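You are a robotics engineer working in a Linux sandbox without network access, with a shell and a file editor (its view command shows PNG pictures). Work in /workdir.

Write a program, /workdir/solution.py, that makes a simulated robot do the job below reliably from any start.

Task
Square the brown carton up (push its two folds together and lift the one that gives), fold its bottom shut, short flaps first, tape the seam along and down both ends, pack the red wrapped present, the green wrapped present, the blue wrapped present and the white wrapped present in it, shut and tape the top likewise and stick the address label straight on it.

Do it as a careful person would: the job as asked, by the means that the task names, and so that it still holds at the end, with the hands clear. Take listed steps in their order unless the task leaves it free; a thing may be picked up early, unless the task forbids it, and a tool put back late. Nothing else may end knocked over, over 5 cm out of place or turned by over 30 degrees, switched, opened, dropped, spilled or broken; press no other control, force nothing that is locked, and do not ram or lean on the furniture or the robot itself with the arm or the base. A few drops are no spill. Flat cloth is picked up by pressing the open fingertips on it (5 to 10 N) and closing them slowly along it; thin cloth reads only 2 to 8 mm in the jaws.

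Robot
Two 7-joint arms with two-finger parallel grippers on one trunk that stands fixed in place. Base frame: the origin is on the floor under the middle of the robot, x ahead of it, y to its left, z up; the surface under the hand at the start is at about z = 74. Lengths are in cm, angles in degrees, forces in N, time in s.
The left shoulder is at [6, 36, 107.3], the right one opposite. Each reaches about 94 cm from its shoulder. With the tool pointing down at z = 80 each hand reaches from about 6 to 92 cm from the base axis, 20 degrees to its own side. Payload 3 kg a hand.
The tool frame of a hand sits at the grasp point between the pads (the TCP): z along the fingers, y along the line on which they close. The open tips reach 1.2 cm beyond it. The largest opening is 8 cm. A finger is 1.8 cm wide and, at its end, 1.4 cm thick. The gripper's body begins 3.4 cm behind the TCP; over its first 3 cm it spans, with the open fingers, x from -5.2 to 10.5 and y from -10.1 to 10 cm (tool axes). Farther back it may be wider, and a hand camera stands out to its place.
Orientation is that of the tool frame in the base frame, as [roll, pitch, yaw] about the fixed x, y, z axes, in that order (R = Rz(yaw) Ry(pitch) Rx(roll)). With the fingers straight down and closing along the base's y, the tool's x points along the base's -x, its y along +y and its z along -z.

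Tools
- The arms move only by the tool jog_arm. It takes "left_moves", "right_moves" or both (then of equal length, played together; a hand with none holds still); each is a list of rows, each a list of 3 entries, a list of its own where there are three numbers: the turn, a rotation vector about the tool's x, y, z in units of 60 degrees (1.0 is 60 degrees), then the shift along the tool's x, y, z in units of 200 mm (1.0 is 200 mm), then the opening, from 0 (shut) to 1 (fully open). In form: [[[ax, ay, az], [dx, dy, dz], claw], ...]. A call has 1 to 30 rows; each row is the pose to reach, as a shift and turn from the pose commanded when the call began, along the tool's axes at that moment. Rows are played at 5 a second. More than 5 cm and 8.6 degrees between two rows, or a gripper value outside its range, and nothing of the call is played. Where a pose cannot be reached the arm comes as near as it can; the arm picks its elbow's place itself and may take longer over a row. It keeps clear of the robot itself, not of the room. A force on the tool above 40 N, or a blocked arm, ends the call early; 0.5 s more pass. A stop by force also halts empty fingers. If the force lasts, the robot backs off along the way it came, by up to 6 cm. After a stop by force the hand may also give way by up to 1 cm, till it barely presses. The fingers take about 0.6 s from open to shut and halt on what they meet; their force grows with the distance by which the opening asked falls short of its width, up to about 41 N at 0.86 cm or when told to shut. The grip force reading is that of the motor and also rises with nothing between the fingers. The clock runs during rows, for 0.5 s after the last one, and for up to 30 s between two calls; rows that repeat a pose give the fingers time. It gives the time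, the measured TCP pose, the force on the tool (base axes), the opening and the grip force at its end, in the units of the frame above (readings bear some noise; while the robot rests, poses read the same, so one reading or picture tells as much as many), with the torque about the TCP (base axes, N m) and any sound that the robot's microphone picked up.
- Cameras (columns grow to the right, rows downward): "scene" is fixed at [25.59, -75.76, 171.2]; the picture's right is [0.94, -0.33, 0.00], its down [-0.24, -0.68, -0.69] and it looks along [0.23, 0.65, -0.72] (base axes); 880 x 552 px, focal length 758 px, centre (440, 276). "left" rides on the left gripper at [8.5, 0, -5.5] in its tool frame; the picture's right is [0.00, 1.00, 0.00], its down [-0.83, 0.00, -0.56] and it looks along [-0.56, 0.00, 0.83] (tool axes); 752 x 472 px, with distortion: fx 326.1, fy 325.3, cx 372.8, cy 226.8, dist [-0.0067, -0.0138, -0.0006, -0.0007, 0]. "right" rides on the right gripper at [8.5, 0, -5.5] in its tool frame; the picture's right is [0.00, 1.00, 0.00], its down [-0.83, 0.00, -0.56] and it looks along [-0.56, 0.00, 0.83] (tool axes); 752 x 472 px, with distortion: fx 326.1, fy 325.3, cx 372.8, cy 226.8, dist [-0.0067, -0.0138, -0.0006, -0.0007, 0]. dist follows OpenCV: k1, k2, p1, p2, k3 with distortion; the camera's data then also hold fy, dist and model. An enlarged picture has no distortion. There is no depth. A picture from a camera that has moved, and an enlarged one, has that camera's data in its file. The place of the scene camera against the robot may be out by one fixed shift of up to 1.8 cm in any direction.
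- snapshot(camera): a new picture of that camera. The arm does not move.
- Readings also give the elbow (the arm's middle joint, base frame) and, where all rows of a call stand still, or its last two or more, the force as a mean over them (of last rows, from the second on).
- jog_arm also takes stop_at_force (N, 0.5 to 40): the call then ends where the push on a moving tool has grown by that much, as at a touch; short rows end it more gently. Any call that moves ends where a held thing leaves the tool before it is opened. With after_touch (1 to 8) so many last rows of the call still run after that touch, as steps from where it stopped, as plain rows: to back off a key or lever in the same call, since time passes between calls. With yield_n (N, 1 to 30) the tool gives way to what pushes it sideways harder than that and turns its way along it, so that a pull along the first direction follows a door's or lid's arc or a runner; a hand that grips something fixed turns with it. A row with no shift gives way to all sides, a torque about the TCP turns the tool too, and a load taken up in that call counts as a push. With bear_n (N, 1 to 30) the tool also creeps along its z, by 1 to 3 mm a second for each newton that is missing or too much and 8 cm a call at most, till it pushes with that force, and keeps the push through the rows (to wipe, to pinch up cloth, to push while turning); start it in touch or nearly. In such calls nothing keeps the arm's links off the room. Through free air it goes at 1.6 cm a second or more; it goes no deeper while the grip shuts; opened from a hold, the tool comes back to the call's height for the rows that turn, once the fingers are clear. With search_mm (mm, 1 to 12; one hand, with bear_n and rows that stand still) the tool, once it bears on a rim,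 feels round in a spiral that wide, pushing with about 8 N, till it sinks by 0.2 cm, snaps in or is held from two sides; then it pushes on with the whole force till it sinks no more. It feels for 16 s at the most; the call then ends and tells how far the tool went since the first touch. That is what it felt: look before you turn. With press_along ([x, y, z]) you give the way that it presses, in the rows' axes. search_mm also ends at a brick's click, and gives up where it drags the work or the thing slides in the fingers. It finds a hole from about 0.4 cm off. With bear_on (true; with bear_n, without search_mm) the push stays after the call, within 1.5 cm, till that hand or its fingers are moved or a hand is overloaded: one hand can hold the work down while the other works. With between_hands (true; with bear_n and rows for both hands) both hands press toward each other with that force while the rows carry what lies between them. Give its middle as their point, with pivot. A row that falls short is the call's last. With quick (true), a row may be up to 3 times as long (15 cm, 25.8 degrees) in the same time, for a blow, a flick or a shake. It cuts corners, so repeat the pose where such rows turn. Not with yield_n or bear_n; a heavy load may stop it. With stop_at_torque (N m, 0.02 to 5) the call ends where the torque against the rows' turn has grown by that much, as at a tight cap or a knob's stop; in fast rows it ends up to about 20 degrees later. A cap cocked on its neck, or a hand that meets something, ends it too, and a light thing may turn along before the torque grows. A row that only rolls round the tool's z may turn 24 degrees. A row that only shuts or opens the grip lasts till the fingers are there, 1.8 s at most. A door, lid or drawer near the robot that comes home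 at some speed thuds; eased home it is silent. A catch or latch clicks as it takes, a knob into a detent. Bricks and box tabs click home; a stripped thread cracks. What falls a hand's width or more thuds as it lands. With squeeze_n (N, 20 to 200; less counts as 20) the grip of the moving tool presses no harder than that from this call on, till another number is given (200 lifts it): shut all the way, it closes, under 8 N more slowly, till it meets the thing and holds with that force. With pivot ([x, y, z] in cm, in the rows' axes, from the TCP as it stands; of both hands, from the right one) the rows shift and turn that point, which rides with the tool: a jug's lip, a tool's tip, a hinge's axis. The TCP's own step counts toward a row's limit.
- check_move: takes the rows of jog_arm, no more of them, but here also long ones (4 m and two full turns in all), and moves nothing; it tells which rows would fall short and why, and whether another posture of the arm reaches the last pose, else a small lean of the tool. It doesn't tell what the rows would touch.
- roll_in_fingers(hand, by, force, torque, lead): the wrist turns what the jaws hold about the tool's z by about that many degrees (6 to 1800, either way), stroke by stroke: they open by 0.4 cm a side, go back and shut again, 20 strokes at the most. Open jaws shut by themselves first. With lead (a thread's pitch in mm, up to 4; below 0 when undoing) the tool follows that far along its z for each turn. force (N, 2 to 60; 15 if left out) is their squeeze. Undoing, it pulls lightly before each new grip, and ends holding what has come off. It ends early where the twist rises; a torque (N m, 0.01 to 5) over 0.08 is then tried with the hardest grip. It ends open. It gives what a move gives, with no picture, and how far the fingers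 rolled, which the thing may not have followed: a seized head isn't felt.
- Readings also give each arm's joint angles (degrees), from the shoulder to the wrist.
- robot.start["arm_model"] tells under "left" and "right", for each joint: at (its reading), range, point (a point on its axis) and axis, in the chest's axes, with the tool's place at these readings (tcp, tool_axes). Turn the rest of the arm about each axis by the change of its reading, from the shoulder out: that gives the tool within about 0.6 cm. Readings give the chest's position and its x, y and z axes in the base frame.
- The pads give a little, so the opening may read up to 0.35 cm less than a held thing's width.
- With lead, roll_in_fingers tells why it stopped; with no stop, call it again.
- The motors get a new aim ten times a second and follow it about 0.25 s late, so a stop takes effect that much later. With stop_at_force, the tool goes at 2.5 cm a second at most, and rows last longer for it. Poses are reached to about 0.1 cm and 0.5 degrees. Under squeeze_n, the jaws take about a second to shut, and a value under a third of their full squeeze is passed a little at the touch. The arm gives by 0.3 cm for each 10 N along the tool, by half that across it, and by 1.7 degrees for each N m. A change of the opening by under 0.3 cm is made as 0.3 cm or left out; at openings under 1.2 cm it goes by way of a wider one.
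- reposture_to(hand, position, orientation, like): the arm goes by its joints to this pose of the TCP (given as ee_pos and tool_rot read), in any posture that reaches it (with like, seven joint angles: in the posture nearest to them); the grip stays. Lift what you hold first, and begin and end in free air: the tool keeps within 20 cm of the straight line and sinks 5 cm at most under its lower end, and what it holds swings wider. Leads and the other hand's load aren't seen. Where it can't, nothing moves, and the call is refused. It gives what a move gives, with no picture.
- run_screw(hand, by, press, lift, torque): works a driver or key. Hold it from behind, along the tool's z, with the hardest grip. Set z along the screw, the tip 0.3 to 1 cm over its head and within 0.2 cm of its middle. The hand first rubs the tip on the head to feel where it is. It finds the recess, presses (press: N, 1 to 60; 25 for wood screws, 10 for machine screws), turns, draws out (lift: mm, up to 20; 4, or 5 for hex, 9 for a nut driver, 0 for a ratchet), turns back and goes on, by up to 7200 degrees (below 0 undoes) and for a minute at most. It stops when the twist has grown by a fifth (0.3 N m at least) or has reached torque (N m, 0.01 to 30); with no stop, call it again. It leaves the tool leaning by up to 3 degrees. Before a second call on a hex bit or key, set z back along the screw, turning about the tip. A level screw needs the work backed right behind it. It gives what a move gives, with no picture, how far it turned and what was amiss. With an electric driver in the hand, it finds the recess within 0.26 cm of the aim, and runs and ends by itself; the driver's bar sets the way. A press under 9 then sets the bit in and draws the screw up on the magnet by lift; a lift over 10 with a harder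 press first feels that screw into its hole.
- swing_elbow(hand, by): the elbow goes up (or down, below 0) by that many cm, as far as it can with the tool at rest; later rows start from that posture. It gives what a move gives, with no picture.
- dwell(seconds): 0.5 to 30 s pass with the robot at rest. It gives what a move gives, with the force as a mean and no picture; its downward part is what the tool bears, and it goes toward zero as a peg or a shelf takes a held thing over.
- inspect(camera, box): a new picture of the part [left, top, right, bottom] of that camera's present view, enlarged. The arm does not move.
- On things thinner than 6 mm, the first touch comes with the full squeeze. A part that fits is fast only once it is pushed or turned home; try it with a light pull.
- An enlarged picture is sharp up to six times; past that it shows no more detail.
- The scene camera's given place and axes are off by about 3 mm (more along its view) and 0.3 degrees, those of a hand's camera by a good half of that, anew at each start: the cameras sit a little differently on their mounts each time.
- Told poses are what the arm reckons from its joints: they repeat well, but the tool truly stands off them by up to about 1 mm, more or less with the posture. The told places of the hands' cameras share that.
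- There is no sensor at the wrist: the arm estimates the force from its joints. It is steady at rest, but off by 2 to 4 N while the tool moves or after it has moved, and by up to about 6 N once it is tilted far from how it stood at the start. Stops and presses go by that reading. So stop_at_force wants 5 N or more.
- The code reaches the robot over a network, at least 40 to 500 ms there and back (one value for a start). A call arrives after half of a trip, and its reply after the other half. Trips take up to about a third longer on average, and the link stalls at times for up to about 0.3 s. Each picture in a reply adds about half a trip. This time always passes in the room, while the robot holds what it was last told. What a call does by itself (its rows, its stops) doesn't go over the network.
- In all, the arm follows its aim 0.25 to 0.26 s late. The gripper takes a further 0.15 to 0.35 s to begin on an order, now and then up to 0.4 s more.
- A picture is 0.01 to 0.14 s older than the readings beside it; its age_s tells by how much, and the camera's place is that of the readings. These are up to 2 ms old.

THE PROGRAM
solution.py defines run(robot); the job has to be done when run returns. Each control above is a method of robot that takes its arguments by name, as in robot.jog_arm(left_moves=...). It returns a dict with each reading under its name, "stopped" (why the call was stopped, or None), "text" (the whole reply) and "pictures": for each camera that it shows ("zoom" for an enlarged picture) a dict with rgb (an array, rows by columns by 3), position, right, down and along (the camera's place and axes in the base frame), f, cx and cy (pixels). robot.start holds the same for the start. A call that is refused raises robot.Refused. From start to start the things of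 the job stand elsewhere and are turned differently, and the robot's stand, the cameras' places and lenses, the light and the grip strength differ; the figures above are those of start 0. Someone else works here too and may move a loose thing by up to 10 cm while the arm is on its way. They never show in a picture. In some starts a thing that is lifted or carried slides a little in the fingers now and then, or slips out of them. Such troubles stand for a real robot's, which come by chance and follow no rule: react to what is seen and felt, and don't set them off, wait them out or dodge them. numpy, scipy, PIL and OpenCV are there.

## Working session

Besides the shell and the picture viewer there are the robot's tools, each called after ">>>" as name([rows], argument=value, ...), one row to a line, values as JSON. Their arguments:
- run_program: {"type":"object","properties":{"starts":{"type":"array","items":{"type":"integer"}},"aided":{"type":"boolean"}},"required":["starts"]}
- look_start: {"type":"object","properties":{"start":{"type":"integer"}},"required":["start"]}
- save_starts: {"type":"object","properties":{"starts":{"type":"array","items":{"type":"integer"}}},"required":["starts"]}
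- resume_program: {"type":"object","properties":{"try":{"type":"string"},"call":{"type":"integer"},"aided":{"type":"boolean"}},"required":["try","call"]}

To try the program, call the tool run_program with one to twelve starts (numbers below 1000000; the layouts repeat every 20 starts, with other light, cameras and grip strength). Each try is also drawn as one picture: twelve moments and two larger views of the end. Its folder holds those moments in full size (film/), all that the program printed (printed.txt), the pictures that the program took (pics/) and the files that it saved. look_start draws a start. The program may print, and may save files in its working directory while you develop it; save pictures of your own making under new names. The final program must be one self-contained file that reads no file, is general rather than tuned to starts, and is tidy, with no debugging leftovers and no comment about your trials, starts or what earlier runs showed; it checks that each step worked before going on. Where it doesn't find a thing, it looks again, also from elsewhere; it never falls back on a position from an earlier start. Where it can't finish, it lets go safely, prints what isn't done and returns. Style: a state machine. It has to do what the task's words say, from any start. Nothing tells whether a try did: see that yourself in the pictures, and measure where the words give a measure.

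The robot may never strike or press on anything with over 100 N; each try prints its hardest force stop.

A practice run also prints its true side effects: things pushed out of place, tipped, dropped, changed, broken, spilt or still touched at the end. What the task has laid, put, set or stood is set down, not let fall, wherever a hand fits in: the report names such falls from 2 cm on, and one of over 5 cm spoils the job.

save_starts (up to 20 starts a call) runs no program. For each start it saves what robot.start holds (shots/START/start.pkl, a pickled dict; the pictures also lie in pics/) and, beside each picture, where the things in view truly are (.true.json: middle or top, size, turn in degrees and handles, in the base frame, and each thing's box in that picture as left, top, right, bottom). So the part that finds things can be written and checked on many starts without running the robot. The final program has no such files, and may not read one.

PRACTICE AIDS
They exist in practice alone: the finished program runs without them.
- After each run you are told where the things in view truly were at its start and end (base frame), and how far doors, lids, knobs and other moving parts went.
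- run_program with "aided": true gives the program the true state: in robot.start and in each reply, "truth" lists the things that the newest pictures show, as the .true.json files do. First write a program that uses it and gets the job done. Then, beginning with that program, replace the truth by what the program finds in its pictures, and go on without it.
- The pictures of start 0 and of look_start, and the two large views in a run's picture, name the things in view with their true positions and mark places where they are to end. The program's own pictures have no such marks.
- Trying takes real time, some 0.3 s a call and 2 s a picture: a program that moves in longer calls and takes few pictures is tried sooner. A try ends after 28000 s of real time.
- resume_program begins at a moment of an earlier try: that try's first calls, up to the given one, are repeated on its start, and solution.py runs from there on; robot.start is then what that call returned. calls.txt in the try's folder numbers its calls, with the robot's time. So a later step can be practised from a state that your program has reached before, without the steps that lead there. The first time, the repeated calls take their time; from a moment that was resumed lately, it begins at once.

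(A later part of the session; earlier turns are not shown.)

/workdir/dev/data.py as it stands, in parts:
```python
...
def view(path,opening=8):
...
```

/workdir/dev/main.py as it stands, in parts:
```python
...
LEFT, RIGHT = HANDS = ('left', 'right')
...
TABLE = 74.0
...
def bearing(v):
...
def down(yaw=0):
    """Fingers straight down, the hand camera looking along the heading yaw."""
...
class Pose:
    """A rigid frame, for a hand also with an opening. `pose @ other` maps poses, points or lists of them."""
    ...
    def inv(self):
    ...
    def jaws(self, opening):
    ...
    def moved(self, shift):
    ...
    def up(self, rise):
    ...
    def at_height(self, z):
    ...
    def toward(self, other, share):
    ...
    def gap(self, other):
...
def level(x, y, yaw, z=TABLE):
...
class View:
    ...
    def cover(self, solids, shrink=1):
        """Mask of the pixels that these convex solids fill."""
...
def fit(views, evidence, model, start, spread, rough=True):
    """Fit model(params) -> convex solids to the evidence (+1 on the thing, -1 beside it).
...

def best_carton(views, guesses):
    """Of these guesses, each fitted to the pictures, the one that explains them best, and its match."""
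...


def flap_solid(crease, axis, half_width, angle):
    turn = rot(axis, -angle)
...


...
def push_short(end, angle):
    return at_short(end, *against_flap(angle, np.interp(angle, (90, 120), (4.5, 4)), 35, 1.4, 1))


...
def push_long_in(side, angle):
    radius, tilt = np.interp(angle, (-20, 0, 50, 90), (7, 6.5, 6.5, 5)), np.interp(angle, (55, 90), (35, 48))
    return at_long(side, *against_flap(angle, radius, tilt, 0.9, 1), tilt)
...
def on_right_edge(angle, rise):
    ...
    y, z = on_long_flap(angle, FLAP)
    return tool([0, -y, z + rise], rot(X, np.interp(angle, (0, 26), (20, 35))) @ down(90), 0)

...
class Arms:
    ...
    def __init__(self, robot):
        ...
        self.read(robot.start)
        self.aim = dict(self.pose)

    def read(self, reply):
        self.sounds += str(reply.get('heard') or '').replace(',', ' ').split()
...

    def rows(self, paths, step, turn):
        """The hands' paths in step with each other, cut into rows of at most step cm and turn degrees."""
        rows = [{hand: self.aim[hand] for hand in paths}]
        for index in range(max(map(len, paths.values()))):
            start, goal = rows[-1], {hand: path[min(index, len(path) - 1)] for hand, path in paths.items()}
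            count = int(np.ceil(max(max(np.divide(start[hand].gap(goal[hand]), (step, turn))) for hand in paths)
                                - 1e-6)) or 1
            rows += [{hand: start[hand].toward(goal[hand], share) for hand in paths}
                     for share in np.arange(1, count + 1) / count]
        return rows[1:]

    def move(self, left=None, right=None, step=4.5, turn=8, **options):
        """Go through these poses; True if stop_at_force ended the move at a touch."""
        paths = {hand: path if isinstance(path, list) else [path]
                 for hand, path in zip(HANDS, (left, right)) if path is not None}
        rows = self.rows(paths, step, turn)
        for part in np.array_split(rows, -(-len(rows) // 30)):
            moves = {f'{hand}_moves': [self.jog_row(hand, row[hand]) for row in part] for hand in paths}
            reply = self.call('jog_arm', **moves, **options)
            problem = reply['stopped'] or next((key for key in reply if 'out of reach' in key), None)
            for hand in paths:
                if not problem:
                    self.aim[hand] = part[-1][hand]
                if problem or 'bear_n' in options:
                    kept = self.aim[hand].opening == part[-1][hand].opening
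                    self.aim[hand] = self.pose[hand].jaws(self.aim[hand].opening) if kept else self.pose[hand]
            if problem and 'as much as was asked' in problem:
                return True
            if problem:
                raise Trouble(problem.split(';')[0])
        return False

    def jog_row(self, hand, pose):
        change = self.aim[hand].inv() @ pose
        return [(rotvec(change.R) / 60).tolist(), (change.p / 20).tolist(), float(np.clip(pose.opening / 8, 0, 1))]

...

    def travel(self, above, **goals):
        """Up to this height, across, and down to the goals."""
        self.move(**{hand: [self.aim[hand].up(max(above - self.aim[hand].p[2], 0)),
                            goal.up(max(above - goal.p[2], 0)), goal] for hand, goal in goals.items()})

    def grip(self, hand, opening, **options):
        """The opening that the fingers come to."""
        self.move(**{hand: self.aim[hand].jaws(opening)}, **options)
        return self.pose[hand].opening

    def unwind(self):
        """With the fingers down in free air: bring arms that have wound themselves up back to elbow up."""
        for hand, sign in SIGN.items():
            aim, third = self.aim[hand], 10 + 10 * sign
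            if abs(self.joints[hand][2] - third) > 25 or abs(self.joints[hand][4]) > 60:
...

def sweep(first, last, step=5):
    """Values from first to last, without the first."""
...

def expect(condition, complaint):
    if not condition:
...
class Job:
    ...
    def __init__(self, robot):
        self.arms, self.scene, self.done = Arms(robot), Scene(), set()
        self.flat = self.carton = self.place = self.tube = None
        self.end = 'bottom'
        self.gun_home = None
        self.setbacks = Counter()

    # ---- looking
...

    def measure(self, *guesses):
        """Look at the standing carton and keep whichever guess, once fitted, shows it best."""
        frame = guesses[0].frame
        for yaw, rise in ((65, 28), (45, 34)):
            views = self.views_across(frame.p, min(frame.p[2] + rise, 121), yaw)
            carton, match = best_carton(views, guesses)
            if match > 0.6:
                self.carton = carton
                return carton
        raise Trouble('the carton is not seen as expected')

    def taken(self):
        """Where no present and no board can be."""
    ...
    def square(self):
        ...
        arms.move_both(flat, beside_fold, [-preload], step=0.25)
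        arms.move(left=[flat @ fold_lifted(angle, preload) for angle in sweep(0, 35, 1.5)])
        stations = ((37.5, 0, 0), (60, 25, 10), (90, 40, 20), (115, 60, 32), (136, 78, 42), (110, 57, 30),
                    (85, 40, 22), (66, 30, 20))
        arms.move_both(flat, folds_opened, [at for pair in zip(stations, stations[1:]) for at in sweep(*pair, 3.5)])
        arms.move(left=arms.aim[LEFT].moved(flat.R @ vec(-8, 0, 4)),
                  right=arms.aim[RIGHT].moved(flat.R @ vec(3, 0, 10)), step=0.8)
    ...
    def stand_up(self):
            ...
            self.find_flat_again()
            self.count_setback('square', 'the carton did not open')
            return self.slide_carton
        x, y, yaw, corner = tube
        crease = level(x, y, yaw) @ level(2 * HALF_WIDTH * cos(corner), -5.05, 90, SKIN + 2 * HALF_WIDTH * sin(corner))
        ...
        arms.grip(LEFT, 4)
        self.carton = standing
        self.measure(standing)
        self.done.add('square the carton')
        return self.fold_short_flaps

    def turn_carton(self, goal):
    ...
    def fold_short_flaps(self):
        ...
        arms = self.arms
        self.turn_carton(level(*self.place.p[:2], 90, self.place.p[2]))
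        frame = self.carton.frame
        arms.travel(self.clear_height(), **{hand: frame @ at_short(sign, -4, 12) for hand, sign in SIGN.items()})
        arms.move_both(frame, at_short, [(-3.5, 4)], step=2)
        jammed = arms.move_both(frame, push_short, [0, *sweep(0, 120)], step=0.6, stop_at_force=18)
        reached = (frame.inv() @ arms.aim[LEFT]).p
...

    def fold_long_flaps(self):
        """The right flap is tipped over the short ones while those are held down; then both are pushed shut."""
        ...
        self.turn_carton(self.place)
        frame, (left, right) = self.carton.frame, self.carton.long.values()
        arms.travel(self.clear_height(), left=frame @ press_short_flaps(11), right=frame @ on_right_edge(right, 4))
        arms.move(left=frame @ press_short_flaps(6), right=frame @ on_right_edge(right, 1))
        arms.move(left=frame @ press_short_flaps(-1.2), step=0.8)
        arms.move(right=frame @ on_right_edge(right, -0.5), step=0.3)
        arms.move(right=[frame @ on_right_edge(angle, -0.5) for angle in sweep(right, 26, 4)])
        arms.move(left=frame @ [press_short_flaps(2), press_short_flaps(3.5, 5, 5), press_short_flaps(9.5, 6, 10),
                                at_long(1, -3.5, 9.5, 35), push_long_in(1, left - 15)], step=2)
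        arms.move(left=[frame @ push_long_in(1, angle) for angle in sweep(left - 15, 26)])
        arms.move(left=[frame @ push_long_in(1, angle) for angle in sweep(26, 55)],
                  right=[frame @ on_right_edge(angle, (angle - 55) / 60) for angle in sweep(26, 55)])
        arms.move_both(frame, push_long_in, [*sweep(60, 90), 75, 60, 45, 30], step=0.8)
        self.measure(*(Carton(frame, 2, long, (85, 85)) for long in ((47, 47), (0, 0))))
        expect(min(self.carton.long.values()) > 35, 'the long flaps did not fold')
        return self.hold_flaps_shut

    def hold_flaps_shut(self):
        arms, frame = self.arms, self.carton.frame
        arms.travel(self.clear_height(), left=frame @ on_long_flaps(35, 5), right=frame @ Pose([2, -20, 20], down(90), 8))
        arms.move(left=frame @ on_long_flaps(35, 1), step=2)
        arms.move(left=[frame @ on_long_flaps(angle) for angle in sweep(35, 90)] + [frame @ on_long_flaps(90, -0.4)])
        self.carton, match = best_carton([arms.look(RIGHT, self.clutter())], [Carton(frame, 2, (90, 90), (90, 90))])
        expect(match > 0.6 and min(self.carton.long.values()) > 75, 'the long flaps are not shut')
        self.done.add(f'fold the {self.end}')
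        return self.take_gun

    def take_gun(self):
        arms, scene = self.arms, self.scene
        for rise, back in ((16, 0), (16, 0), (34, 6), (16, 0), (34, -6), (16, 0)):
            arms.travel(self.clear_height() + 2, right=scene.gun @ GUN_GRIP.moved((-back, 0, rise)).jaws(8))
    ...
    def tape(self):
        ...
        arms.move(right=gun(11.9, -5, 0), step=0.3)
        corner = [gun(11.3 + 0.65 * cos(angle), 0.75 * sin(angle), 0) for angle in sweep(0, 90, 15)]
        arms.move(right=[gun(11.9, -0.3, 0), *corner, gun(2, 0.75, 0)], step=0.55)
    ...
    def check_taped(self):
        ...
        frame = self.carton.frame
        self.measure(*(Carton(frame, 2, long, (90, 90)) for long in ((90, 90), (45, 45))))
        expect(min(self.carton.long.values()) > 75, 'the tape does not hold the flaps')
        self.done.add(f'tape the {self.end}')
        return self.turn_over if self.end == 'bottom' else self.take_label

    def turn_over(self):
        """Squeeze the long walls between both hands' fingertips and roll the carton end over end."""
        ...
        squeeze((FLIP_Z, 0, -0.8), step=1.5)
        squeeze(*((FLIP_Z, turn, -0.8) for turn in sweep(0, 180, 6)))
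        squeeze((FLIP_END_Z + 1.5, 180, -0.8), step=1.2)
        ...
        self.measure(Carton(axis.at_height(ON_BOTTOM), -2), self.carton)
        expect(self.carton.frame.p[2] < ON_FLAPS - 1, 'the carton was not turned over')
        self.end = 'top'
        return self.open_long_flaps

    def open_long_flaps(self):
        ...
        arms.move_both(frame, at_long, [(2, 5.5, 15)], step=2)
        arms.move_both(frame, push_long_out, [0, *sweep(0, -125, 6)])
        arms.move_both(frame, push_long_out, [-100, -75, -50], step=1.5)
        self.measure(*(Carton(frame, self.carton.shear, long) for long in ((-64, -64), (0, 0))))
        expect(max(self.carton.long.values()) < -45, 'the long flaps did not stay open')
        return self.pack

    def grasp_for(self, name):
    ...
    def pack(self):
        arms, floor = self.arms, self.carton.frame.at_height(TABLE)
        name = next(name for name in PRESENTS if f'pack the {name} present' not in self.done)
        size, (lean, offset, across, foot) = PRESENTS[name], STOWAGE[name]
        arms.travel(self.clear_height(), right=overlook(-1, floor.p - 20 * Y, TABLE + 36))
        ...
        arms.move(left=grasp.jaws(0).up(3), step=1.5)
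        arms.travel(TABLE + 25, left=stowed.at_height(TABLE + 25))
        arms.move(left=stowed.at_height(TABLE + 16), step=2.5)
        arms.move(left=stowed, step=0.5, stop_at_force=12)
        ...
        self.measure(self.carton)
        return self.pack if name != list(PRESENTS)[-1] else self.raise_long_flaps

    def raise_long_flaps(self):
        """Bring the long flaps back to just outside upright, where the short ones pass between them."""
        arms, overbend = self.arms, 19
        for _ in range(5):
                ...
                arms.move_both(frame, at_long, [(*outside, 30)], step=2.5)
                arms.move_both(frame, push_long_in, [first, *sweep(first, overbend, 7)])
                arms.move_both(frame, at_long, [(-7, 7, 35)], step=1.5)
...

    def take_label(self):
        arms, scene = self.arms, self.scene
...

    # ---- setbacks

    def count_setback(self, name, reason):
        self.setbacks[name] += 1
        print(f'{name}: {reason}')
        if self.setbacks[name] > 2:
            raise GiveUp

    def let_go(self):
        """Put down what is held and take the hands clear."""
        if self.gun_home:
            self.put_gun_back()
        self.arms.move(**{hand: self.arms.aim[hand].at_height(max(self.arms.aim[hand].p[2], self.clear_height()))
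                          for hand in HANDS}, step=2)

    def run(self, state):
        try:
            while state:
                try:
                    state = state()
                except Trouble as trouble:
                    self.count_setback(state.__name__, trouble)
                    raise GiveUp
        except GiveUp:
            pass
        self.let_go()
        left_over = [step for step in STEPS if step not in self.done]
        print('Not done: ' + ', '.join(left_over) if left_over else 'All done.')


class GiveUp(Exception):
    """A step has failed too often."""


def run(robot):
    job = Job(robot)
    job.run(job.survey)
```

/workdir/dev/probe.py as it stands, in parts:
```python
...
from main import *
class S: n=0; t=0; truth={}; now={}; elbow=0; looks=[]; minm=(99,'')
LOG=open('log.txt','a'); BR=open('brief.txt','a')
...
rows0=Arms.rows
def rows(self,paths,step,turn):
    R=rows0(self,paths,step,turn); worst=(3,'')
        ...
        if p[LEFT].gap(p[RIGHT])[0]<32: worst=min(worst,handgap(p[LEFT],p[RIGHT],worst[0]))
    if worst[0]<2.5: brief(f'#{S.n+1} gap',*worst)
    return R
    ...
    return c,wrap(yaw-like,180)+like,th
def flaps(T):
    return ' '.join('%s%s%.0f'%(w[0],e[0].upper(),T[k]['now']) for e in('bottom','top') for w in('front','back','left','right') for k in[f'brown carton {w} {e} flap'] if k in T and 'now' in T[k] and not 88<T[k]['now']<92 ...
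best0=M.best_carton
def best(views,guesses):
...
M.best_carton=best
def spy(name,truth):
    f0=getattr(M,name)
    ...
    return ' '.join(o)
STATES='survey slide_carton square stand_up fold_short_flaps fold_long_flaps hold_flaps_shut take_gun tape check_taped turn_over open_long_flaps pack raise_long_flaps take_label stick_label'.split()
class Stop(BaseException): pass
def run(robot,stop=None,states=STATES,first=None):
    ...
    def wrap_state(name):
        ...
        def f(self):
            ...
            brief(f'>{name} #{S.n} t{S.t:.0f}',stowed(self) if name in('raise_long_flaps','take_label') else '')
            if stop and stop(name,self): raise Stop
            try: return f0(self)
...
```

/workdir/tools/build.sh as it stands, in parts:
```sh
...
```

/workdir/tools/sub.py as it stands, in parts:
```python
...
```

```bash
cd /workdir/tools; python3 - <<'E'
from sub import *
# ---- carton fit with a search over each flap
between(P[4],'def best_carton','def flap_solid','''def fit_carton(views, guess):
    """The carton near this guess that fills the most cardboard in the pictures: (area, carton, match)."""
    evidence = [cardboard(view) * view.seen for view in views]

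    def model(params):
        return Carton.of(params, guess.frame.p[2]).solids()

    def area(params):
        solids = model(params)
        return sum(image[view.cover(solids)].sum() for view, image in zip(views, evidence))
    params, _ = fit(views, cardboard, model, guess.params(), (3, 3, 8, 0, 0, 0, 0, 0))
    for flap, lowest in enumerate((-70, -70, 0, 0), 4):
        other = max((np.r_[params[:flap], angle, params[flap + 1:]] for angle in range(lowest, 91, 10)), key=area)
        if area(other) > area(params) + 250:
            params = other
    params, match = fit(views, cardboard, model, params, (0.5, 0.5, 2, 4, 6, 6, 6, 6))
    return area(params), Carton.of(params, guess.frame.p[2]), match


def best_carton(views, guesses):
    _, carton, match = max((fit_carton(views, guess) for guess in guesses), key=lambda result: result[0])
    return carton if match > 0.6 else None


''')
sub(P[5],"np.interp(angle, (90, 120), (4.5, 4))","np.interp(angle, (90, 128), (4.5, 4))")
# ---- trail
sub(P[7],"""        self.aim = dict(self.pose)

""","""        self.aim, self.trail = dict(self.pose), []

""")
between(P[7],'    def rows(','    def jog_row','''    def rows(self, paths, step, turn):
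        """The hands' paths in step with each other, cut into rows of at most step cm and turn degrees."""
        rows = [dict(self.aim)]
        for index in range(max(map(len, paths.values()))):
            start = rows[-1]
            goal = {**start, **{hand: path[min(index, len(path) - 1)] for hand, path in paths.items()}}
            count = int(np.ceil(max(max(np.divide(start[hand].gap(goal[hand]), (step, turn))) for hand in paths)
                                - 1e-6)) or 1
            rows += [{hand: start[hand].toward(goal[hand], share) for hand in HANDS}
                     for share in np.arange(1, count + 1) / count]
        return rows[1:]

    def move(self, left=None, right=None, step=4, turn=8, **options):
        """Go through these poses; True if stop_at_force ended the move at a touch."""
        paths = {hand: path if isinstance(path, list) else [path]
                 for hand, path in zip(HANDS, (left, right)) if path is not None}
        rows = self.rows(paths, step, turn)
        for part in np.array_split(rows, -(-len(rows) // 30)):
            moves = {f'{hand}_moves': [self.jog_row(hand, row[hand]) for row in part] for hand in paths}
            reply = self.call('jog_arm', **moves, **options)
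            problem = reply['stopped'] or next((key for key in reply if 'out of reach' in key), None)
            passed = [self.aim, *part]
            if not problem:
                self.trail += passed[:-1]
                self.aim = dict(part[-1])
                continue
            nearest = np.argmin([sum(row[hand].gap(self.pose[hand])[0] for hand in paths) for row in passed])
            self.trail += passed[:nearest]
            self.aim = {**self.aim, **{hand: self.pose[hand].jaws(passed[nearest][hand].opening) for hand in paths}}
            if 'as much as was asked' in problem:
                return True
            raise Trouble(problem.split(';')[0])
        return False

''')
between(P[7],'    def travel(','    def grip(','''    def travel(self, above, **goals):
        """Up to this height, across, and down to the goals, which lie in free air."""
        self.move(**{hand: [self.aim[hand].up(max(above - self.aim[hand].p[2], 0)),
                            goal.up(max(above - goal.p[2], 0)), goal] for hand, goal in goals.items()})
        self.trail = []

    def withdraw(self):
        """Back the way the hands came since they last travelled, which also puts back what they took."""
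        trail, self.trail = self.trail[::-1], []
        if trail:
            self.move(**{hand: [row[hand] for row in trail] for hand in HANDS})
        self.trail = []

''')
J=P[8]
sub(J,"        self.flat = self.carton = self.place = self.tube = None\n        self.end = 'bottom'\n        self.gun_home = None\n        self.setbacks = Counter()\n",
"""        self.flat = self.carton = self.place = self.gun_home = None
        self.setbacks = Counter()

    @property
    def end(self):
        \"\"\"The end of the carton that is up.\"\"\"
        return 'bottom' if self.carton.frame.p[2] > ON_FLAPS - 1 else 'top'

    def unpacked(self):
        return [name for name in PRESENTS if f'pack the {name} present' not in self.done]

    def next_state(self):
        \"\"\"What the standing carton needs next, as it was last seen.\"\"\"
        long, short = self.carton.long.values(), self.carton.short.values()
        if f'tape the {self.end}' in self.done:
            return self.turn_over if self.end == 'bottom' else self.take_label
        if self.end == 'top' and self.unpacked():
            return self.pack if max(long) < -45 else self.open_long_flaps
        if min(long) > 35:
            return self.hold_flaps_shut
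        if min(short) > 45:
            return self.fold_long_flaps
        lowest, highest = (-14, -2) if self.end == 'top' or self.setbacks['fold_short_flaps'] else (-14, 6)
        return self.fold_short_flaps if lowest < min(long) and max(long) < highest else self.raise_long_flaps
""")
between(J,'    def measure(','    def taken(','''    def measure(self, *guesses):
        """Look at the standing carton and keep whichever guess, once fitted, shows it best."""
        frame = guesses[0].frame
        for yaw, rise in ((65, 28), (45, 34)):
            carton = best_carton(self.views_across(frame.p, min(frame.p[2] + rise, 121), yaw), guesses)
            if carton:
                self.carton = carton
                return carton
        raise Trouble('the carton is not seen as expected')

''')
between(J,'        stations = ((37.5','        arms.move(left=arms.aim[LEFT].moved(flat.R','''        arms.move_both(flat, folds_opened, sweep((37.5, 0, 0), (60, 25, 10), (90, 40, 20), (115, 60, 32), step=3.5))
        arms.move_both(flat, folds_opened, sweep((115, 60, 32), (136, 78, 42), step=2), stop_at_force=15)
        arms.move_both(flat, folds_opened, sweep((122, 66, 35), (110, 57, 30), (85, 40, 22), (66, 30, 20), step=3.5))
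''')
between(J,'def sweep(','def expect','''def sweep(*stations, step=5):
    """Values in steps from the first station through the others, without the first."""
    return [value for first, last in zip(stations, stations[1:])
            for value in np.linspace(first, last, int(np.ceil(np.abs(np.subtract(last, first)).max() / step)) + 1)[1:]]


''')
sub(J,"""            self.count_setback('square', 'the carton did not open')
            return self.slide_carton
""","""            return self.slide_carton if self.setback(self.square, 'the carton did not open') else None
""")
sub(J,"""        self.carton = standing
        self.measure(standing)
        self.done.add('square the carton')
        return self.fold_short_flaps
""","""        self.measure(standing)
        self.done.add('square the carton')
        return self.next_state()
""")
between(J,'        jammed = arms.move_both','    def fold_long_flaps','''        for _ in range(2):
            arms.move_both(frame, push_short, [0, *sweep(0, 128)], step=0.6, stop_at_force=20)
            reached = (frame.inv() @ arms.aim[LEFT]).p
            angle = np.clip(bearing([reached[2], 11 - reached[0]]) + 25, 0, 100)
            break
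        arms.move_both(frame, push_short, [angle, 0.7 * angle, 0.45 * angle], step=1)
        arms.move_both(frame, at_short, [(0, 12)])
        self.measure(Carton(frame, 2, self.carton.long.values(), (60, 60)))
        expect(min(self.carton.short.values()) > 45, 'the short flaps did not fold')
        return self.next_state()

'''.replace("""        for _ in range(2):
            arms.move_both(frame, push_short, [0, *sweep(0, 128)], step=0.6, stop_at_force=20)
            reached = (frame.inv() @ arms.aim[LEFT]).p
            angle = np.clip(bearing([reached[2], 11 - reached[0]]) + 25, 0, 100)
            break
""","""        arms.move_both(frame, push_short, [0, *sweep(0, 128)], step=0.6, stop_at_force=20)
        reached = (frame.inv() @ arms.aim[LEFT]).p
        angle = np.clip(bearing([reached[2], 11 - reached[0]]), 0, 90)
"""))
between(J,'        frame, (left, right) = self.carton.frame','    def take_gun','''        frame, (left, right) = self.carton.frame, self.carton.long.values()
        arms.travel(self.clear_height(), left=frame @ press_short_flaps(11), right=frame @ on_right_edge(right, 4))
        if right < 18:
            arms.move(left=frame @ press_short_flaps(6), right=frame @ on_right_edge(right, 1), step=2.5)
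            arms.move(left=frame @ press_short_flaps(-1.2), step=0.8)
            arms.move(right=frame @ on_right_edge(right, -0.5), step=0.3)
            arms.move(right=[frame @ on_right_edge(angle, -0.5) for angle in sweep(right, 24, step=4)])
            arms.move(left=frame @ [press_short_flaps(*at) for at in ((2,), (3.5, 5, 5), (9.5, 6, 10))], step=2)
        arms.move(left=frame @ [at_long(1, -3.5, 9.5, 35), push_long_in(1, left - 15)], step=2)
        arms.move(right=[frame @ on_right_edge(angle, -0.5) for angle in sweep(min(max(right, 24), 50) - 4, 55, step=4)],
                  step=1)
        arms.move(left=[frame @ push_long_in(1, angle) for angle in sweep(left - 15, 60)])
        arms.move_both(frame, push_long_in, [*sweep(60, 90), 75, 60, 45, 30], step=0.8)
        self.measure(Carton(frame, 2, (47, 47), (85, 85)))
        expect(min(self.carton.long.values()) > 35, 'the long flaps did not fold')
        return self.next_state()

    def hold_flaps_shut(self):
        arms, frame = self.arms, self.carton.frame
        arms.travel(self.clear_height(), left=frame @ on_long_flaps(35, 5), right=frame @ Pose([2, -20, 20], down(90), 8))
        arms.move(left=frame @ on_long_flaps(35, 1), step=2)
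        arms.move(left=[frame @ on_long_flaps(angle) for angle in sweep(35, 90)] + [frame @ on_long_flaps(90, -0.4)])
        shut = best_carton([arms.look(RIGHT, self.clutter())], [Carton(frame, 2, (90, 90), (90, 90))])
        expect(shut and min(shut.long.values()) > 75, 'the long flaps are not shut')
        self.carton = shut
        self.done.add(f'fold the {self.end}')
        return self.take_gun

''')
sub(J,"for angle in sweep(min(max(right, 24), 50) - 4, 55, step=4)],\n                  step=1)","for angle in sweep(np.clip(right - 8, 24, 50), 55, step=4)],\n                  step=1)")
sub(J,"self.measure(*(Carton(frame, 2, long, (90, 90)) for long in ((90, 90), (45, 45))))","self.measure(Carton(frame, 2, (90, 90), (90, 90)))")
sub(J,"        return self.turn_over if self.end == 'bottom' else self.take_label\n\n    def turn_over","        return self.next_state()\n\n    def turn_over")
sub(J,"sweep(0, 35, 1.5)","sweep(0, 35, step=1.5)")
s=open(J).read()
for a in ('0, 90, 15','0, 180, 6','0, -125, 6','first, overbend, 7'):
    x,y=a.rsplit(', ',1); s=s.replace(f'sweep({a})',f'sweep({x}, step={y})')
open(J,'w').write(s)
sub(J,"""        expect(self.carton.frame.p[2] < ON_FLAPS - 1, 'the carton was not turned over')
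        self.end = 'top'
        return self.open_long_flaps
""","""        expect(self.end == 'top', 'the carton was not turned over')
        return self.next_state()
""")
sub(J,"""        self.measure(*(Carton(frame, self.carton.shear, long) for long in ((-64, -64), (0, 0))))
        expect(max(self.carton.long.values()) < -45, 'the long flaps did not stay open')
        return self.pack
""","""        self.measure(Carton(frame, self.carton.shear, (-64, -64)))
        expect(max(self.carton.long.values()) < -45, 'the long flaps did not stay open')
        return self.next_state()
""")
sub(J,"        name = next(name for name in PRESENTS if f'pack the {name} present' not in self.done)\n","        name = self.unpacked()[0]\n")
sub(J,"        arms.travel(TABLE + 25, left=stowed.at_height(TABLE + 25))\n","        arms.move(left=[grasp.jaws(0).at_height(TABLE + 25), stowed.at_height(TABLE + 25)])\n")
sub(J,"        return self.pack if name != list(PRESENTS)[-1] else self.raise_long_flaps\n","        return self.next_state()\n")
between(J,'        arms, overbend = self.arms, 19','    def take_label','''        arms, frame, angles = self.arms, self.carton.frame, self.carton.long
        self.bends += 1
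        expect(self.bends % 5, 'the long flaps do not stay upright')
        inward = [hand for hand, sign in SIGN.items() if angles[sign] > -14]
        if len(inward) < 2:
            first = min(angles.values()) - 10
            outside = against_flap(first - 5, 8.5, 30, 0.9, 1)
            arms.travel(self.clear_height(), **{hand: frame @ at_long(sign, outside[0] - 1, 14, 15)
                                                for hand, sign in SIGN.items()})
            arms.move_both(frame, at_long, [(*outside, 30)], step=2.5)
            arms.move_both(frame, push_long_in, [first, *sweep(first, 14 + 4 * self.bends, step=7)])
            arms.move_both(frame, at_long, [(-7, 7, 35)], step=1.5)
        else:
            arms.travel(self.clear_height(), **{hand: frame @ at_long(sign, 2.8, 12, 15) for hand, sign in SIGN.items()})
            arms.move_both(frame, at_long, [(2.8, 6, 12)], step=2)
            arms.move_both(frame, push_long_out, [-12], step=0.5)
            arms.move_both(frame, at_long, [(2.8, 6, 12)])
        self.measure(Carton(frame, self.carton.shear, (-5, -5), self.carton.short.values()))
        return self.next_state()

''')
sub(J,"        self.setbacks = Counter()\n","        self.setbacks, self.bends = Counter(), 0\n")
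sub(J,"""        self.turn_carton(level(*self.place.p[:2], 90, self.place.p[2]))
""","""        if self.place.p[2] != self.carton.frame.p[2]:
            self.place = self.scene.place_for_taping(ON_BOTTOM, self.carton.frame.p)
        self.turn_carton(level(*self.place.p[:2], 90, self.place.p[2]))
""".replace("self.place.p[2] != self.carton.frame.p[2]","self.end == 'top'"))
between(J,'    # ---- setbacks',None,'''    # ---- setbacks

    def setback(self, state, reason):
        """Note it; True while the state is worth another try."""
        print(f'{state.__name__}: {reason}')
        self.setbacks[state.__name__] += 1
        return self.setbacks[state.__name__] < 4

    def let_go(self):
        """Put back what is held and take the hands clear."""
        def rise():
            self.arms.travel(self.clear_height(), **{
                hand: aim.up(max(self.clear_height() - aim.p[2], 0)) for hand, aim in self.arms.aim.items()})
        for step in (self.put_gun_back if self.gun_home else self.arms.withdraw, rise):
            try:
                step()
            except Trouble as trouble:
                print(f'letting go: {trouble}')

    def look_again(self):
        if not self.scene.board:
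            return self.survey
        if not self.carton:
            return self.stand_up
        guesses = [self.carton]
        if self.end == 'bottom' and 'tape the bottom' in self.done:
            guesses.append(Carton(self.carton.frame.at_height(ON_BOTTOM)))
        self.measure(*guesses)
        return self.next_state()

    def run(self, state):
        while state:
            try:
                state = state()
            except Trouble as trouble:
                state = self.look_again if self.setback(state, trouble) else None
                self.let_go()
        self.arms.trail = []
        self.let_go()
        left_over = [step for step in STEPS if step not in self.done]
        print('Not done: ' + ', '.join(left_over) if left_over else 'All done.')


def run(robot):
    job = Job(robot)
    job.run(job.survey)
''')
Q='../dev/probe.py'
between(Q,'best0=M.best_carton','def spy(','''fit0=M.fit_carton
def fitc(views,guess):
    a,c,m=fit0(views,guess); c.match=m; S.last=c if not getattr(S,'last',None) or a>S.area else S.last; S.area=max(a,getattr(S,'area',-1e9)); return a,c,m
M.fit_carton=fitc
best0=M.best_carton
def best(views,guesses):
    S.last=None; S.area=-1e9; got=best0(views,guesses); c=S.last; m=c.match; p=c.params(); T=S.truth; tc=true_carton(T,p[2])
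    o=[f' #{S.n} carton',r1(p[:3]),'z%.0f'%c.frame.p[2],'sh%.0f'%p[3],'L'+ri(p[4:6]),'S'+ri(p[6:]),'m%.2f'%m]
    if tc: o+=['| err',r1(c.frame.R.T@(c.frame.p-tc[0]-4.7*Z)),'%.1f'%(p[2]-tc[1]),'th%.0f'%tc[2],flaps(T,c.frame.p[2])]
    brief(*o); pickle.dump(dict(looks=[v.n for v in views],guesses=guesses,got=c,truth=dict(T)),open(f'fit_{S.n}.pkl','wb')); return got
M.best_carton=best
''')
between(Q,'def flaps(T)','fit0=','''def flaps(T,z):
    e='bottom' if z>88 else 'top'
    return ri([T.get(f'brown carton {w} {e} flap',{}).get('now',999) for w in('front','back','left','right')])
''')
sub(Q,"take_label stick_label'","take_label stick_label look_again'")
sub(Q,"if worst[0]<2.5: brief","if worst[0]<2.2 and 'fold_short' not in S.state: brief")
sub(Q,"            if stop and stop","            S.state=name\n            if stop and stop")
sub(Q,"class S: n=0;","class S: state=''; n=0;")
E
cd ..; tools/build.sh; python3 -c "
import sys; sys.path.insert(0,'dev'); import main,probe"; rm -f log.txt brief.txt; grep -n "sweep(" src/p8*.py | cut -c1-150
```

```text
16:def sweep(*stations, step=5):
160:        arms.move(left=[flat @ fold_lifted(angle, preload) for angle in sweep(0, 35, step=1.5)])
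161:        arms.move_both(flat, folds_opened, sweep((37.5, 0, 0), (60, 25, 10), (90, 40, 20), (115, 60, 32), step=3.5))
162:        arms.move_both(flat, folds_opened, sweep((115, 60, 32), (136, 78, 42), step=2), stop_at_force=15)
163:        arms.move_both(flat, folds_opened, sweep((122, 66, 35), (110, 57, 30), (85, 40, 22), (66, 30, 20), step=3.5))
224:        arms.move_both(frame, push_short, [0, *sweep(0, 128)], step=0.6, stop_at_force=20)
243:            arms.move(right=[frame @ on_right_edge(angle, -0.5) for angle in sweep(right, 24, step=4)])
246:        arms.move(right=[frame @ on_right_edge(angle, -0.5) for angle in sweep(np.clip(right - 8, 24, 50), 55, step=4)],
248:        arms.move(left=[frame @ push_long_in(1, angle) for angle in sweep(left - 15, 60)])
249:        arms.move_both(frame, push_long_in, [*sweep(60, 90), 75, 60, 45, 30], step=0.8)
258:        arms.move(left=[frame @ on_long_flaps(angle) for angle in sweep(35, 90)] + [frame @ on_long_flaps(90, -0.4)])
295:        corner = [gun(11.3 + 0.65 * cos(angle), 0.75 * sin(angle), 0) for angle in sweep(0, 90, step=15)]
303:        corner = [gun(-11.4 - 0.8 * sin(angle), 0.8 * cos(angle), 40 + angle * 12 / 90) for angle in sweep(0, 90, step=15)]
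341:        squeeze(*((FLIP_Z, turn, -0.8) for turn in sweep(0, 180, step=6)))
355:        arms.move_both(frame, push_long_out, [0, *sweep(0, -125, step=6)])
426:            arms.move_both(frame, push_long_in, [first, *sweep(first, 14 + 4 * self.bends, step=7)])
459:        arms.move(left=[frame @ lay_label(angle) for angle in (57, *sweep(57, 0))], step=0.6)
```

```bash
cd /workdir/tools; python3 - <<'E'
from sub import *
J=P[8]
between(J,"        arms.move(right=[frame @ on_right_edge(angle, -0.5) for angle in sweep(np.clip","        self.measure(Carton(frame, 2, (47, 47)",'''        arms.move(right=frame @ ([on_right_edge(angle, -0.5) for angle in sweep(np.clip(right - 8, 24, 44), 48, step=4)]
                                 + [push_long_in(-1, angle) for angle in sweep(55, 92)]), step=1)
        arms.move(left=[frame @ push_long_in(1, angle) for angle in sweep(left - 15, 90)])
        arms.move_both(frame, push_long_in, [75, 60, 45, 30], step=0.8)
''')
sub(P[5],"np.interp(angle, (0, 26), (20, 35))","np.interp(angle, (0, 24, 48), (20, 35, 40))")
sub(P[5],"np.interp(angle, (55, 90), (35, 48))","np.interp(angle, (30, 90), (35, 50))")
E
cd ..; tools/build.sh
```

```text
(no output)
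```

>>> run_program(starts=[10,3,5], aided=true)

```text
start 10: the program ran to its end; ended at 257 s after 127 calls; force stops 2, the hardest at 52 N; side effects: none; picture: runs/047_start10/film.png
truly, at the start (base frame, cm): brown carton middle [61.5, -6.0, 74.2], turned -90.0 degrees; wrapped present middle [60.8, 24.4, 76.5], turned -83.0 degrees; brown carton inside top [57.0, -6.0, 81.8], turned -90.0 degrees; wrapped present middle [61.4, 14.4, 76.7], turned -90.0 degrees; wrapped present middle [52.4, 23.8, 76.2], turned -88.0 degrees; wrapped present middle [53.0, 13.8, 76.4], turned -81.0 degrees; address label middle [75.4, 19.5, 81.5], turned -90.0 degrees; brown carton back bottom flap middle [52.6, -21.0, 75.1], turned to 0.0 degrees (shut 90.0, open 0.0); brown carton front bottom flap middle [52.6, -6.0, 74.2], turned to 0.0 degrees (shut 90.0, open 0.0); brown carton right bottom flap middle [53.0, -24.5, 74.4], turned to -0.0 degrees (shut 90.0, open 0.0); brown carton left bottom flap middle [53.0, -2.5, 74.8], turned to 0.0 degrees (shut 90.0, open 0.0); brown carton back wall middle [61.5, -21.0, 75.1], turned to 178.0 degrees (shut 90.0, open 0.0); present board middle [56.9, 19.1, 74.4], turned -86.0 degrees; brown carton right wall middle [61.5, -24.5, 74.4], turned to 2.0 degrees (shut 90.0, open 0.0); brown carton left wall middle [61.5, -2.5, 74.8], turned to 2.0 degrees (shut 90.0, open 0.0); brown carton back top flap middle [70.4, -21.0, 75.1], turned to 0.0 degrees (shut 90.0, open 0.0)
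truly, at the end (base frame, cm): brown carton middle [54.7, -12.7, 86.6], turned -159.0 degrees; wrapped present middle [60.8, 24.4, 76.5], turned -83.0 degrees; brown carton inside top [57.5, -19.9, 91.1], turned -159.0 degrees; wrapped present middle [61.4, 14.4, 76.7], turned -90.0 degrees; wrapped present middle [52.4, 23.8, 76.2], turned -88.0 degrees; wrapped present middle [53.0, 13.8, 76.4], turned -81.0 degrees; address label middle [75.4, 19.5, 81.5], turned -90.0 degrees; brown carton front bottom flap middle [55.1, -13.7, 95.4], turned to 15.6 degrees (shut 90.0, open 0.0); brown carton back bottom flap middle [58.9, -24.5, 94.2], turned to 48.7 degrees (shut 90.0, open 0.0); brown carton right bottom flap middle [50.5, -22.7, 91.5], turned to 88.0 degrees (shut 90.0, open 0.0); brown carton left bottom flap middle [64.2, -17.2, 91.6], turned to 85.6 degrees (shut 90.0, open 0.0); brown carton right wall middle [46.9, -24.0, 86.6], turned to 88.5 degrees (shut 90.0, open 0.0); brown carton back wall middle [60.0, -27.2, 86.6], turned to 91.5 degrees (shut 90.0, open 0.0); brown carton left wall middle [67.8, -15.9, 86.6], turned to 88.5 degrees (shut 90.0, open 0.0); brown carton right top flap middle [47.0, -24.0, 78.2], turned to 0.9 degrees (shut 90.0, open 0.0); brown carton back top flap middle [60.0, -27.1, 77.8], turned to 1.2 degrees (shut 90.0, open 0.0)
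truly, parts that move: brown carton back bottom flap turns from 90 (shut) to 0 (open) degrees: 0 at the start, -17.2 to 90.3 on the way, 48.7 at the end; brown carton front bottom flap turns from 90 (shut) to 0 (open) degrees: 0 at the start, -0.1 to 38.7 on the way, 15.6 at the end; brown carton right bottom flap turns from 90 (shut) to 0 (open) degrees: -0 at the start, -0 to 118.2 on the way, 88 at the end; brown carton left bottom flap turns from 90 (shut) to 0 (open) degrees: 0 at the start, 0 to 122.4 on the way, 85.6 at the end; brown carton back wall turns from 90 (shut) to 0 (open) degrees: 178 at the start, 45 to 178 on the way, 91.5 at the end; brown carton right wall turns from 90 (shut) to 0 (open) degrees: 2 at the start, 2 to 135 on the way, 88.5 at the end; brown carton left wall turns from 90 (shut) to 0 (open) degrees: 2 at the start, 2 to 135 on the way, 88.5 at the end; brown carton back top flap turns from 90 (shut) to 0 (open) degrees: 0 at the start, -9.7 to 3.5 on the way, 1.2 at the end
fold_long_flaps: stopped in row 7 (right hand): the force on the tool passed its limit at 52 N (the readings are from after the stop)
fold_long_flaps: the long flaps did not fold
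fold_long_flaps: stopped in row 7 (right hand): the force on the tool passed its limit at 46 N (the readings are from after the stop)
fold_long_flaps: the long flaps did not fold
Not done: fold the bottom, tape the bottom, pack the red present, pack the green present, pack the blue present, pack the white present, fold the top, tape the top, stick the label on

start 3: the program ran to its end; ended at 259 s after 147 calls; force stops 1, the hardest at 50 N; side effects: none; picture: runs/047_start3/film.png
truly, at the start (base frame, cm): brown carton middle [68.6, 6.0, 74.2], turned -87.0 degrees; wrapped present middle [55.0, 27.5, 76.5], turned 93.0 degrees; brown carton inside top [64.2, 5.8, 81.8], turned -87.0 degrees; wrapped present middle [55.1, 37.5, 76.7], turned 86.0 degrees; wrapped present middle [63.4, 27.4, 76.2], turned 88.0 degrees; wrapped present middle [63.5, 37.4, 76.4], turned 95.0 degrees; address label middle [83.7, 26.4, 81.5], turned -79.0 degrees; present board middle [59.3, 32.4, 74.4], turned 90.0 degrees; brown carton back bottom flap middle [60.4, -9.4, 75.1], turned to 0.0 degrees (shut 90.0, open 0.0); brown carton right bottom flap middle [61.0, -12.9, 74.4], turned to -0.0 degrees (shut 90.0, open 0.0); brown carton back wall middle [69.3, -9.0, 75.1], turned to 178.0 degrees (shut 90.0, open 0.0); brown carton right wall middle [69.5, -12.5, 74.4], turned to 2.0 degrees (shut 90.0, open 0.0); brown carton front bottom flap middle [59.7, 5.6, 74.2], turned to 0.0 degrees (shut 90.0, open 0.0); brown carton left bottom flap middle [60.0, 9.1, 74.8], turned to 0.0 degrees (shut 90.0, open 0.0); brown carton left wall middle [68.5, 9.5, 74.8], turned to 2.0 degrees (shut 90.0, open 0.0); brown carton back top flap middle [78.2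, -8.5, 75.1], turned to 0.0 degrees (shut 90.0, open 0.0)
truly, at the end (base frame, cm): brown carton middle [61.4, 5.4, 74.2], turned 165.0 degrees; wrapped present middle [55.0, 27.5, 76.5], turned 93.0 degrees; wrapped present middle [55.1, 37.5, 76.7], turned 86.0 degrees; wrapped present middle [63.4, 27.4, 76.2], turned 88.0 degrees; wrapped present middle [63.5, 37.4, 76.4], turned 95.0 degrees; address label middle [83.7, 26.4, 81.5], turned -79.0 degrees; brown carton back top flap middle [58.5, -3.0, 89.5], turned to 1.1 degrees (shut 90.0, open 0.0); brown carton back wall middle [60.9, 5.6, 89.5], turned to 92.2 degrees (shut 90.0, open 0.0); brown carton back bottom flap middle [62.8, 12.9, 86.7], turned to 48.7 degrees (shut 90.0, open 0.0); brown carton right wall middle [50.3, 8.4, 81.9], turned to 87.8 degrees (shut 90.0, open 0.0); brown carton right bottom flap middle [55.2, 12.0, 82.0], turned to 88.5 degrees (shut 90.0, open 0.0); brown carton right top flap middle [48.1, 0.2, 81.8], turned to 0.2 degrees (shut 90.0, open 0.0); brown carton left top flap middle [69.7, -5.6, 81.9], turned to 0.0 degrees (shut 90.0, open 0.0); brown carton left bottom flap middle [69.6, 8.4, 81.7], turned to 85.0 degrees (shut 90.0, open 0.0); brown carton left wall middle [71.9, 2.6, 81.9], turned to 87.8 degrees (shut 90.0, open 0.0)
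truly, parts that move: brown carton back bottom flap turns from 90 (shut) to 0 (open) degrees: 0 at the start, -11.6 to 90.3 on the way, 48.7 at the end; brown carton right bottom flap turns from 90 (shut) to 0 (open) degrees: -0 at the start, -0 to 117.2 on the way, 88.5 at the end; brown carton back wall turns from 90 (shut) to 0 (open) degrees: 178 at the start, 45 to 178 on the way, 92.2 at the end; brown carton right wall turns from 90 (shut) to 0 (open) degrees: 2 at the start, 2 to 135 on the way, 87.8 at the end; brown carton front bottom flap turns from 90 (shut) to 0 (open) degrees: 0 at the start, -0.1 to 12.9 on the way, 7 at the end; brown carton left bottom flap turns from 90 (shut) to 0 (open) degrees: 0 at the start, 0 to 121.2 on the way, 85 at the end; brown carton left wall turns from 90 (shut) to 0 (open) degrees: 2 at the start, 2 to 135 on the way, 87.8 at the end; brown carton back top flap turns from 90 (shut) to 0 (open) degrees: 0 at the start, -5.1 to 13.2 on the way, 1.1 at the end
fold_long_flaps: stopped in row 8 (right hand): the force on the tool passed its limit at 50 N (the readings are from after the stop)
fold_long_flaps: the long flaps did not fold
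fold_long_flaps: the carton is not seen as expected
look_again: the carton is not seen as expected
look_again: the carton is not seen as expected
look_again: the carton is not seen as expected
look_again: the carton is not seen as expected
Not done: fold the bottom, tape the bottom, pack the red present, pack the green present, pack the blue present, pack the white present, fold the top, tape the top, stick the label on

start 5: the program ran to its end; ended at 269 s after 133 calls; force stops 2, the hardest at 45 N; side effects: none; picture: runs/047_start5/film.png
truly, at the start (base frame, cm): brown carton middle [52.6, -7.0, 74.2], turned -71.0 degrees; wrapped present middle [53.8, 29.3, 76.5], turned -63.0 degrees; brown carton inside top [48.4, -8.4, 81.8], turned -71.0 degrees; wrapped present middle [57.9, 20.2, 76.7], turned -70.0 degrees; wrapped present middle [46.1, 25.9, 76.2], turned -68.0 degrees; wrapped present middle [50.2, 16.8, 76.4], turned -61.0 degrees; address label middle [71.0, 25.5, 81.5], turned -76.0 degrees; brown carton back top flap middle [65.9, -18.2, 75.1], turned to 0.0 degrees (shut 90.0, open 0.0); present board middle [52.0, 23.0, 74.4], turned -66.0 degrees; brown carton right top flap middle [66.7, -21.7, 74.4], turned to -0.0 degrees (shut 90.0, open 0.0); brown carton back wall middle [57.5, -21.1, 75.1], turned to 178.0 degrees (shut 90.0, open 0.0); brown carton right wall middle [58.7, -24.5, 74.4], turned to 2.0 degrees (shut 90.0, open 0.0); carton leaflet middle [88.4, -8.4, 87.3], turned -98.0 degrees; brown carton back bottom flap middle [49.1, -24.0, 75.1], turned to 0.0 degrees (shut 90.0, open 0.0); brown carton right bottom flap middle [50.7, -27.2, 74.4], turned to -0.0 degrees (shut 90.0, open 0.0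); brown carton front top flap middle [61.0, -4.1, 74.2], turned to 0.0 degrees (shut 90.0, open 0.0)
truly, at the end (base frame, cm): brown carton middle [52.0, -4.6, 86.6], turned -158.0 degrees; wrapped present middle [53.8, 29.3, 76.5], turned -63.0 degrees; brown carton inside top [54.8, -11.7, 91.1], turned -158.0 degrees; wrapped present middle [57.9, 20.2, 76.7], turned -70.0 degrees; wrapped present middle [46.1, 25.9, 76.2], turned -68.0 degrees; wrapped present middle [50.2, 16.8, 76.4], turned -61.0 degrees; address label middle [71.0, 25.5, 81.5], turned -76.0 degrees; brown carton front bottom flap middle [52.3, -5.5, 95.4], turned to 15.8 degrees (shut 90.0, open 0.0); brown carton back bottom flap middle [56.8, -17.2, 95.0], turned to 29.6 degrees (shut 90.0, open 0.0); brown carton right bottom flap middle [47.9, -14.5, 91.6], turned to 85.5 degrees (shut 90.0, open 0.0); brown carton left bottom flap middle [61.6, -9.0, 91.8], turned to 83.2 degrees (shut 90.0, open 0.0); brown carton back wall middle [57.5, -18.9, 86.6], turned to 90.8 degrees (shut 90.0, open 0.0); brown carton right wall middle [44.3, -15.9, 86.6], turned to 89.2 degrees (shut 90.0, open 0.0); brown carton left wall middle [65.1, -7.6, 86.6], turned to 89.2 degrees (shut 90.0, open 0.0); brown carton front top flap middle [52.0, -4.6, 77.8], turned to 0.1 degrees (shut 90.0, open 0.0); brown carton back top flap middle [57.4, -18.8, 77.8], turned to 1.6 degrees (shut 90.0, open 0.0)
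truly, parts that move: brown carton back top flap turns from 90 (shut) to 0 (open) degrees: 0 at the start, -9.7 to 8.5 on the way, 1.6 at the end; brown carton right top flap turns from 90 (shut) to 0 (open) degrees: -0 at the start, -0 to 0.8 on the way, 0.8 at the end; brown carton back wall turns from 90 (shut) to 0 (open) degrees: 178 at the start, 45 to 178 on the way, 90.8 at the end; brown carton right wall turns from 90 (shut) to 0 (open) degrees: 2 at the start, 2 to 135 on the way, 89.2 at the end; brown carton back bottom flap turns from 90 (shut) to 0 (open) degrees: 0 at the start, -17.2 to 90.3 on the way, 29.6 at the end; brown carton right bottom flap turns from 90 (shut) to 0 (open) degrees: -0 at the start, -0 to 124.3 on the way, 85.5 at the end; brown carton front top flap turns from 90 (shut) to 0 (open) degrees: 0 at the start, -0.7 to 1.4 on the way, 0.1 at the end; brown carton left wall turns from 90 (shut) to 0 (open) degrees: 2 at the start, 2 to 135 on the way, 89.2 at the end
fold_long_flaps: stopped in row 7 (right hand): the force on the tool passed its limit at 42 N (the readings are from after the stop)
fold_long_flaps: the long flaps did not fold
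fold_long_flaps: the long flaps did not fold
fold_long_flaps: stopped in row 15 (right hand): the force on the tool passed its limit at 45 N (the readings are from after the stop)
Not done: fold the bottom, tape the bottom, pack the red present, pack the green present, pack the blue present, pack the white present, fold the top, tape the top, stick the label on
```

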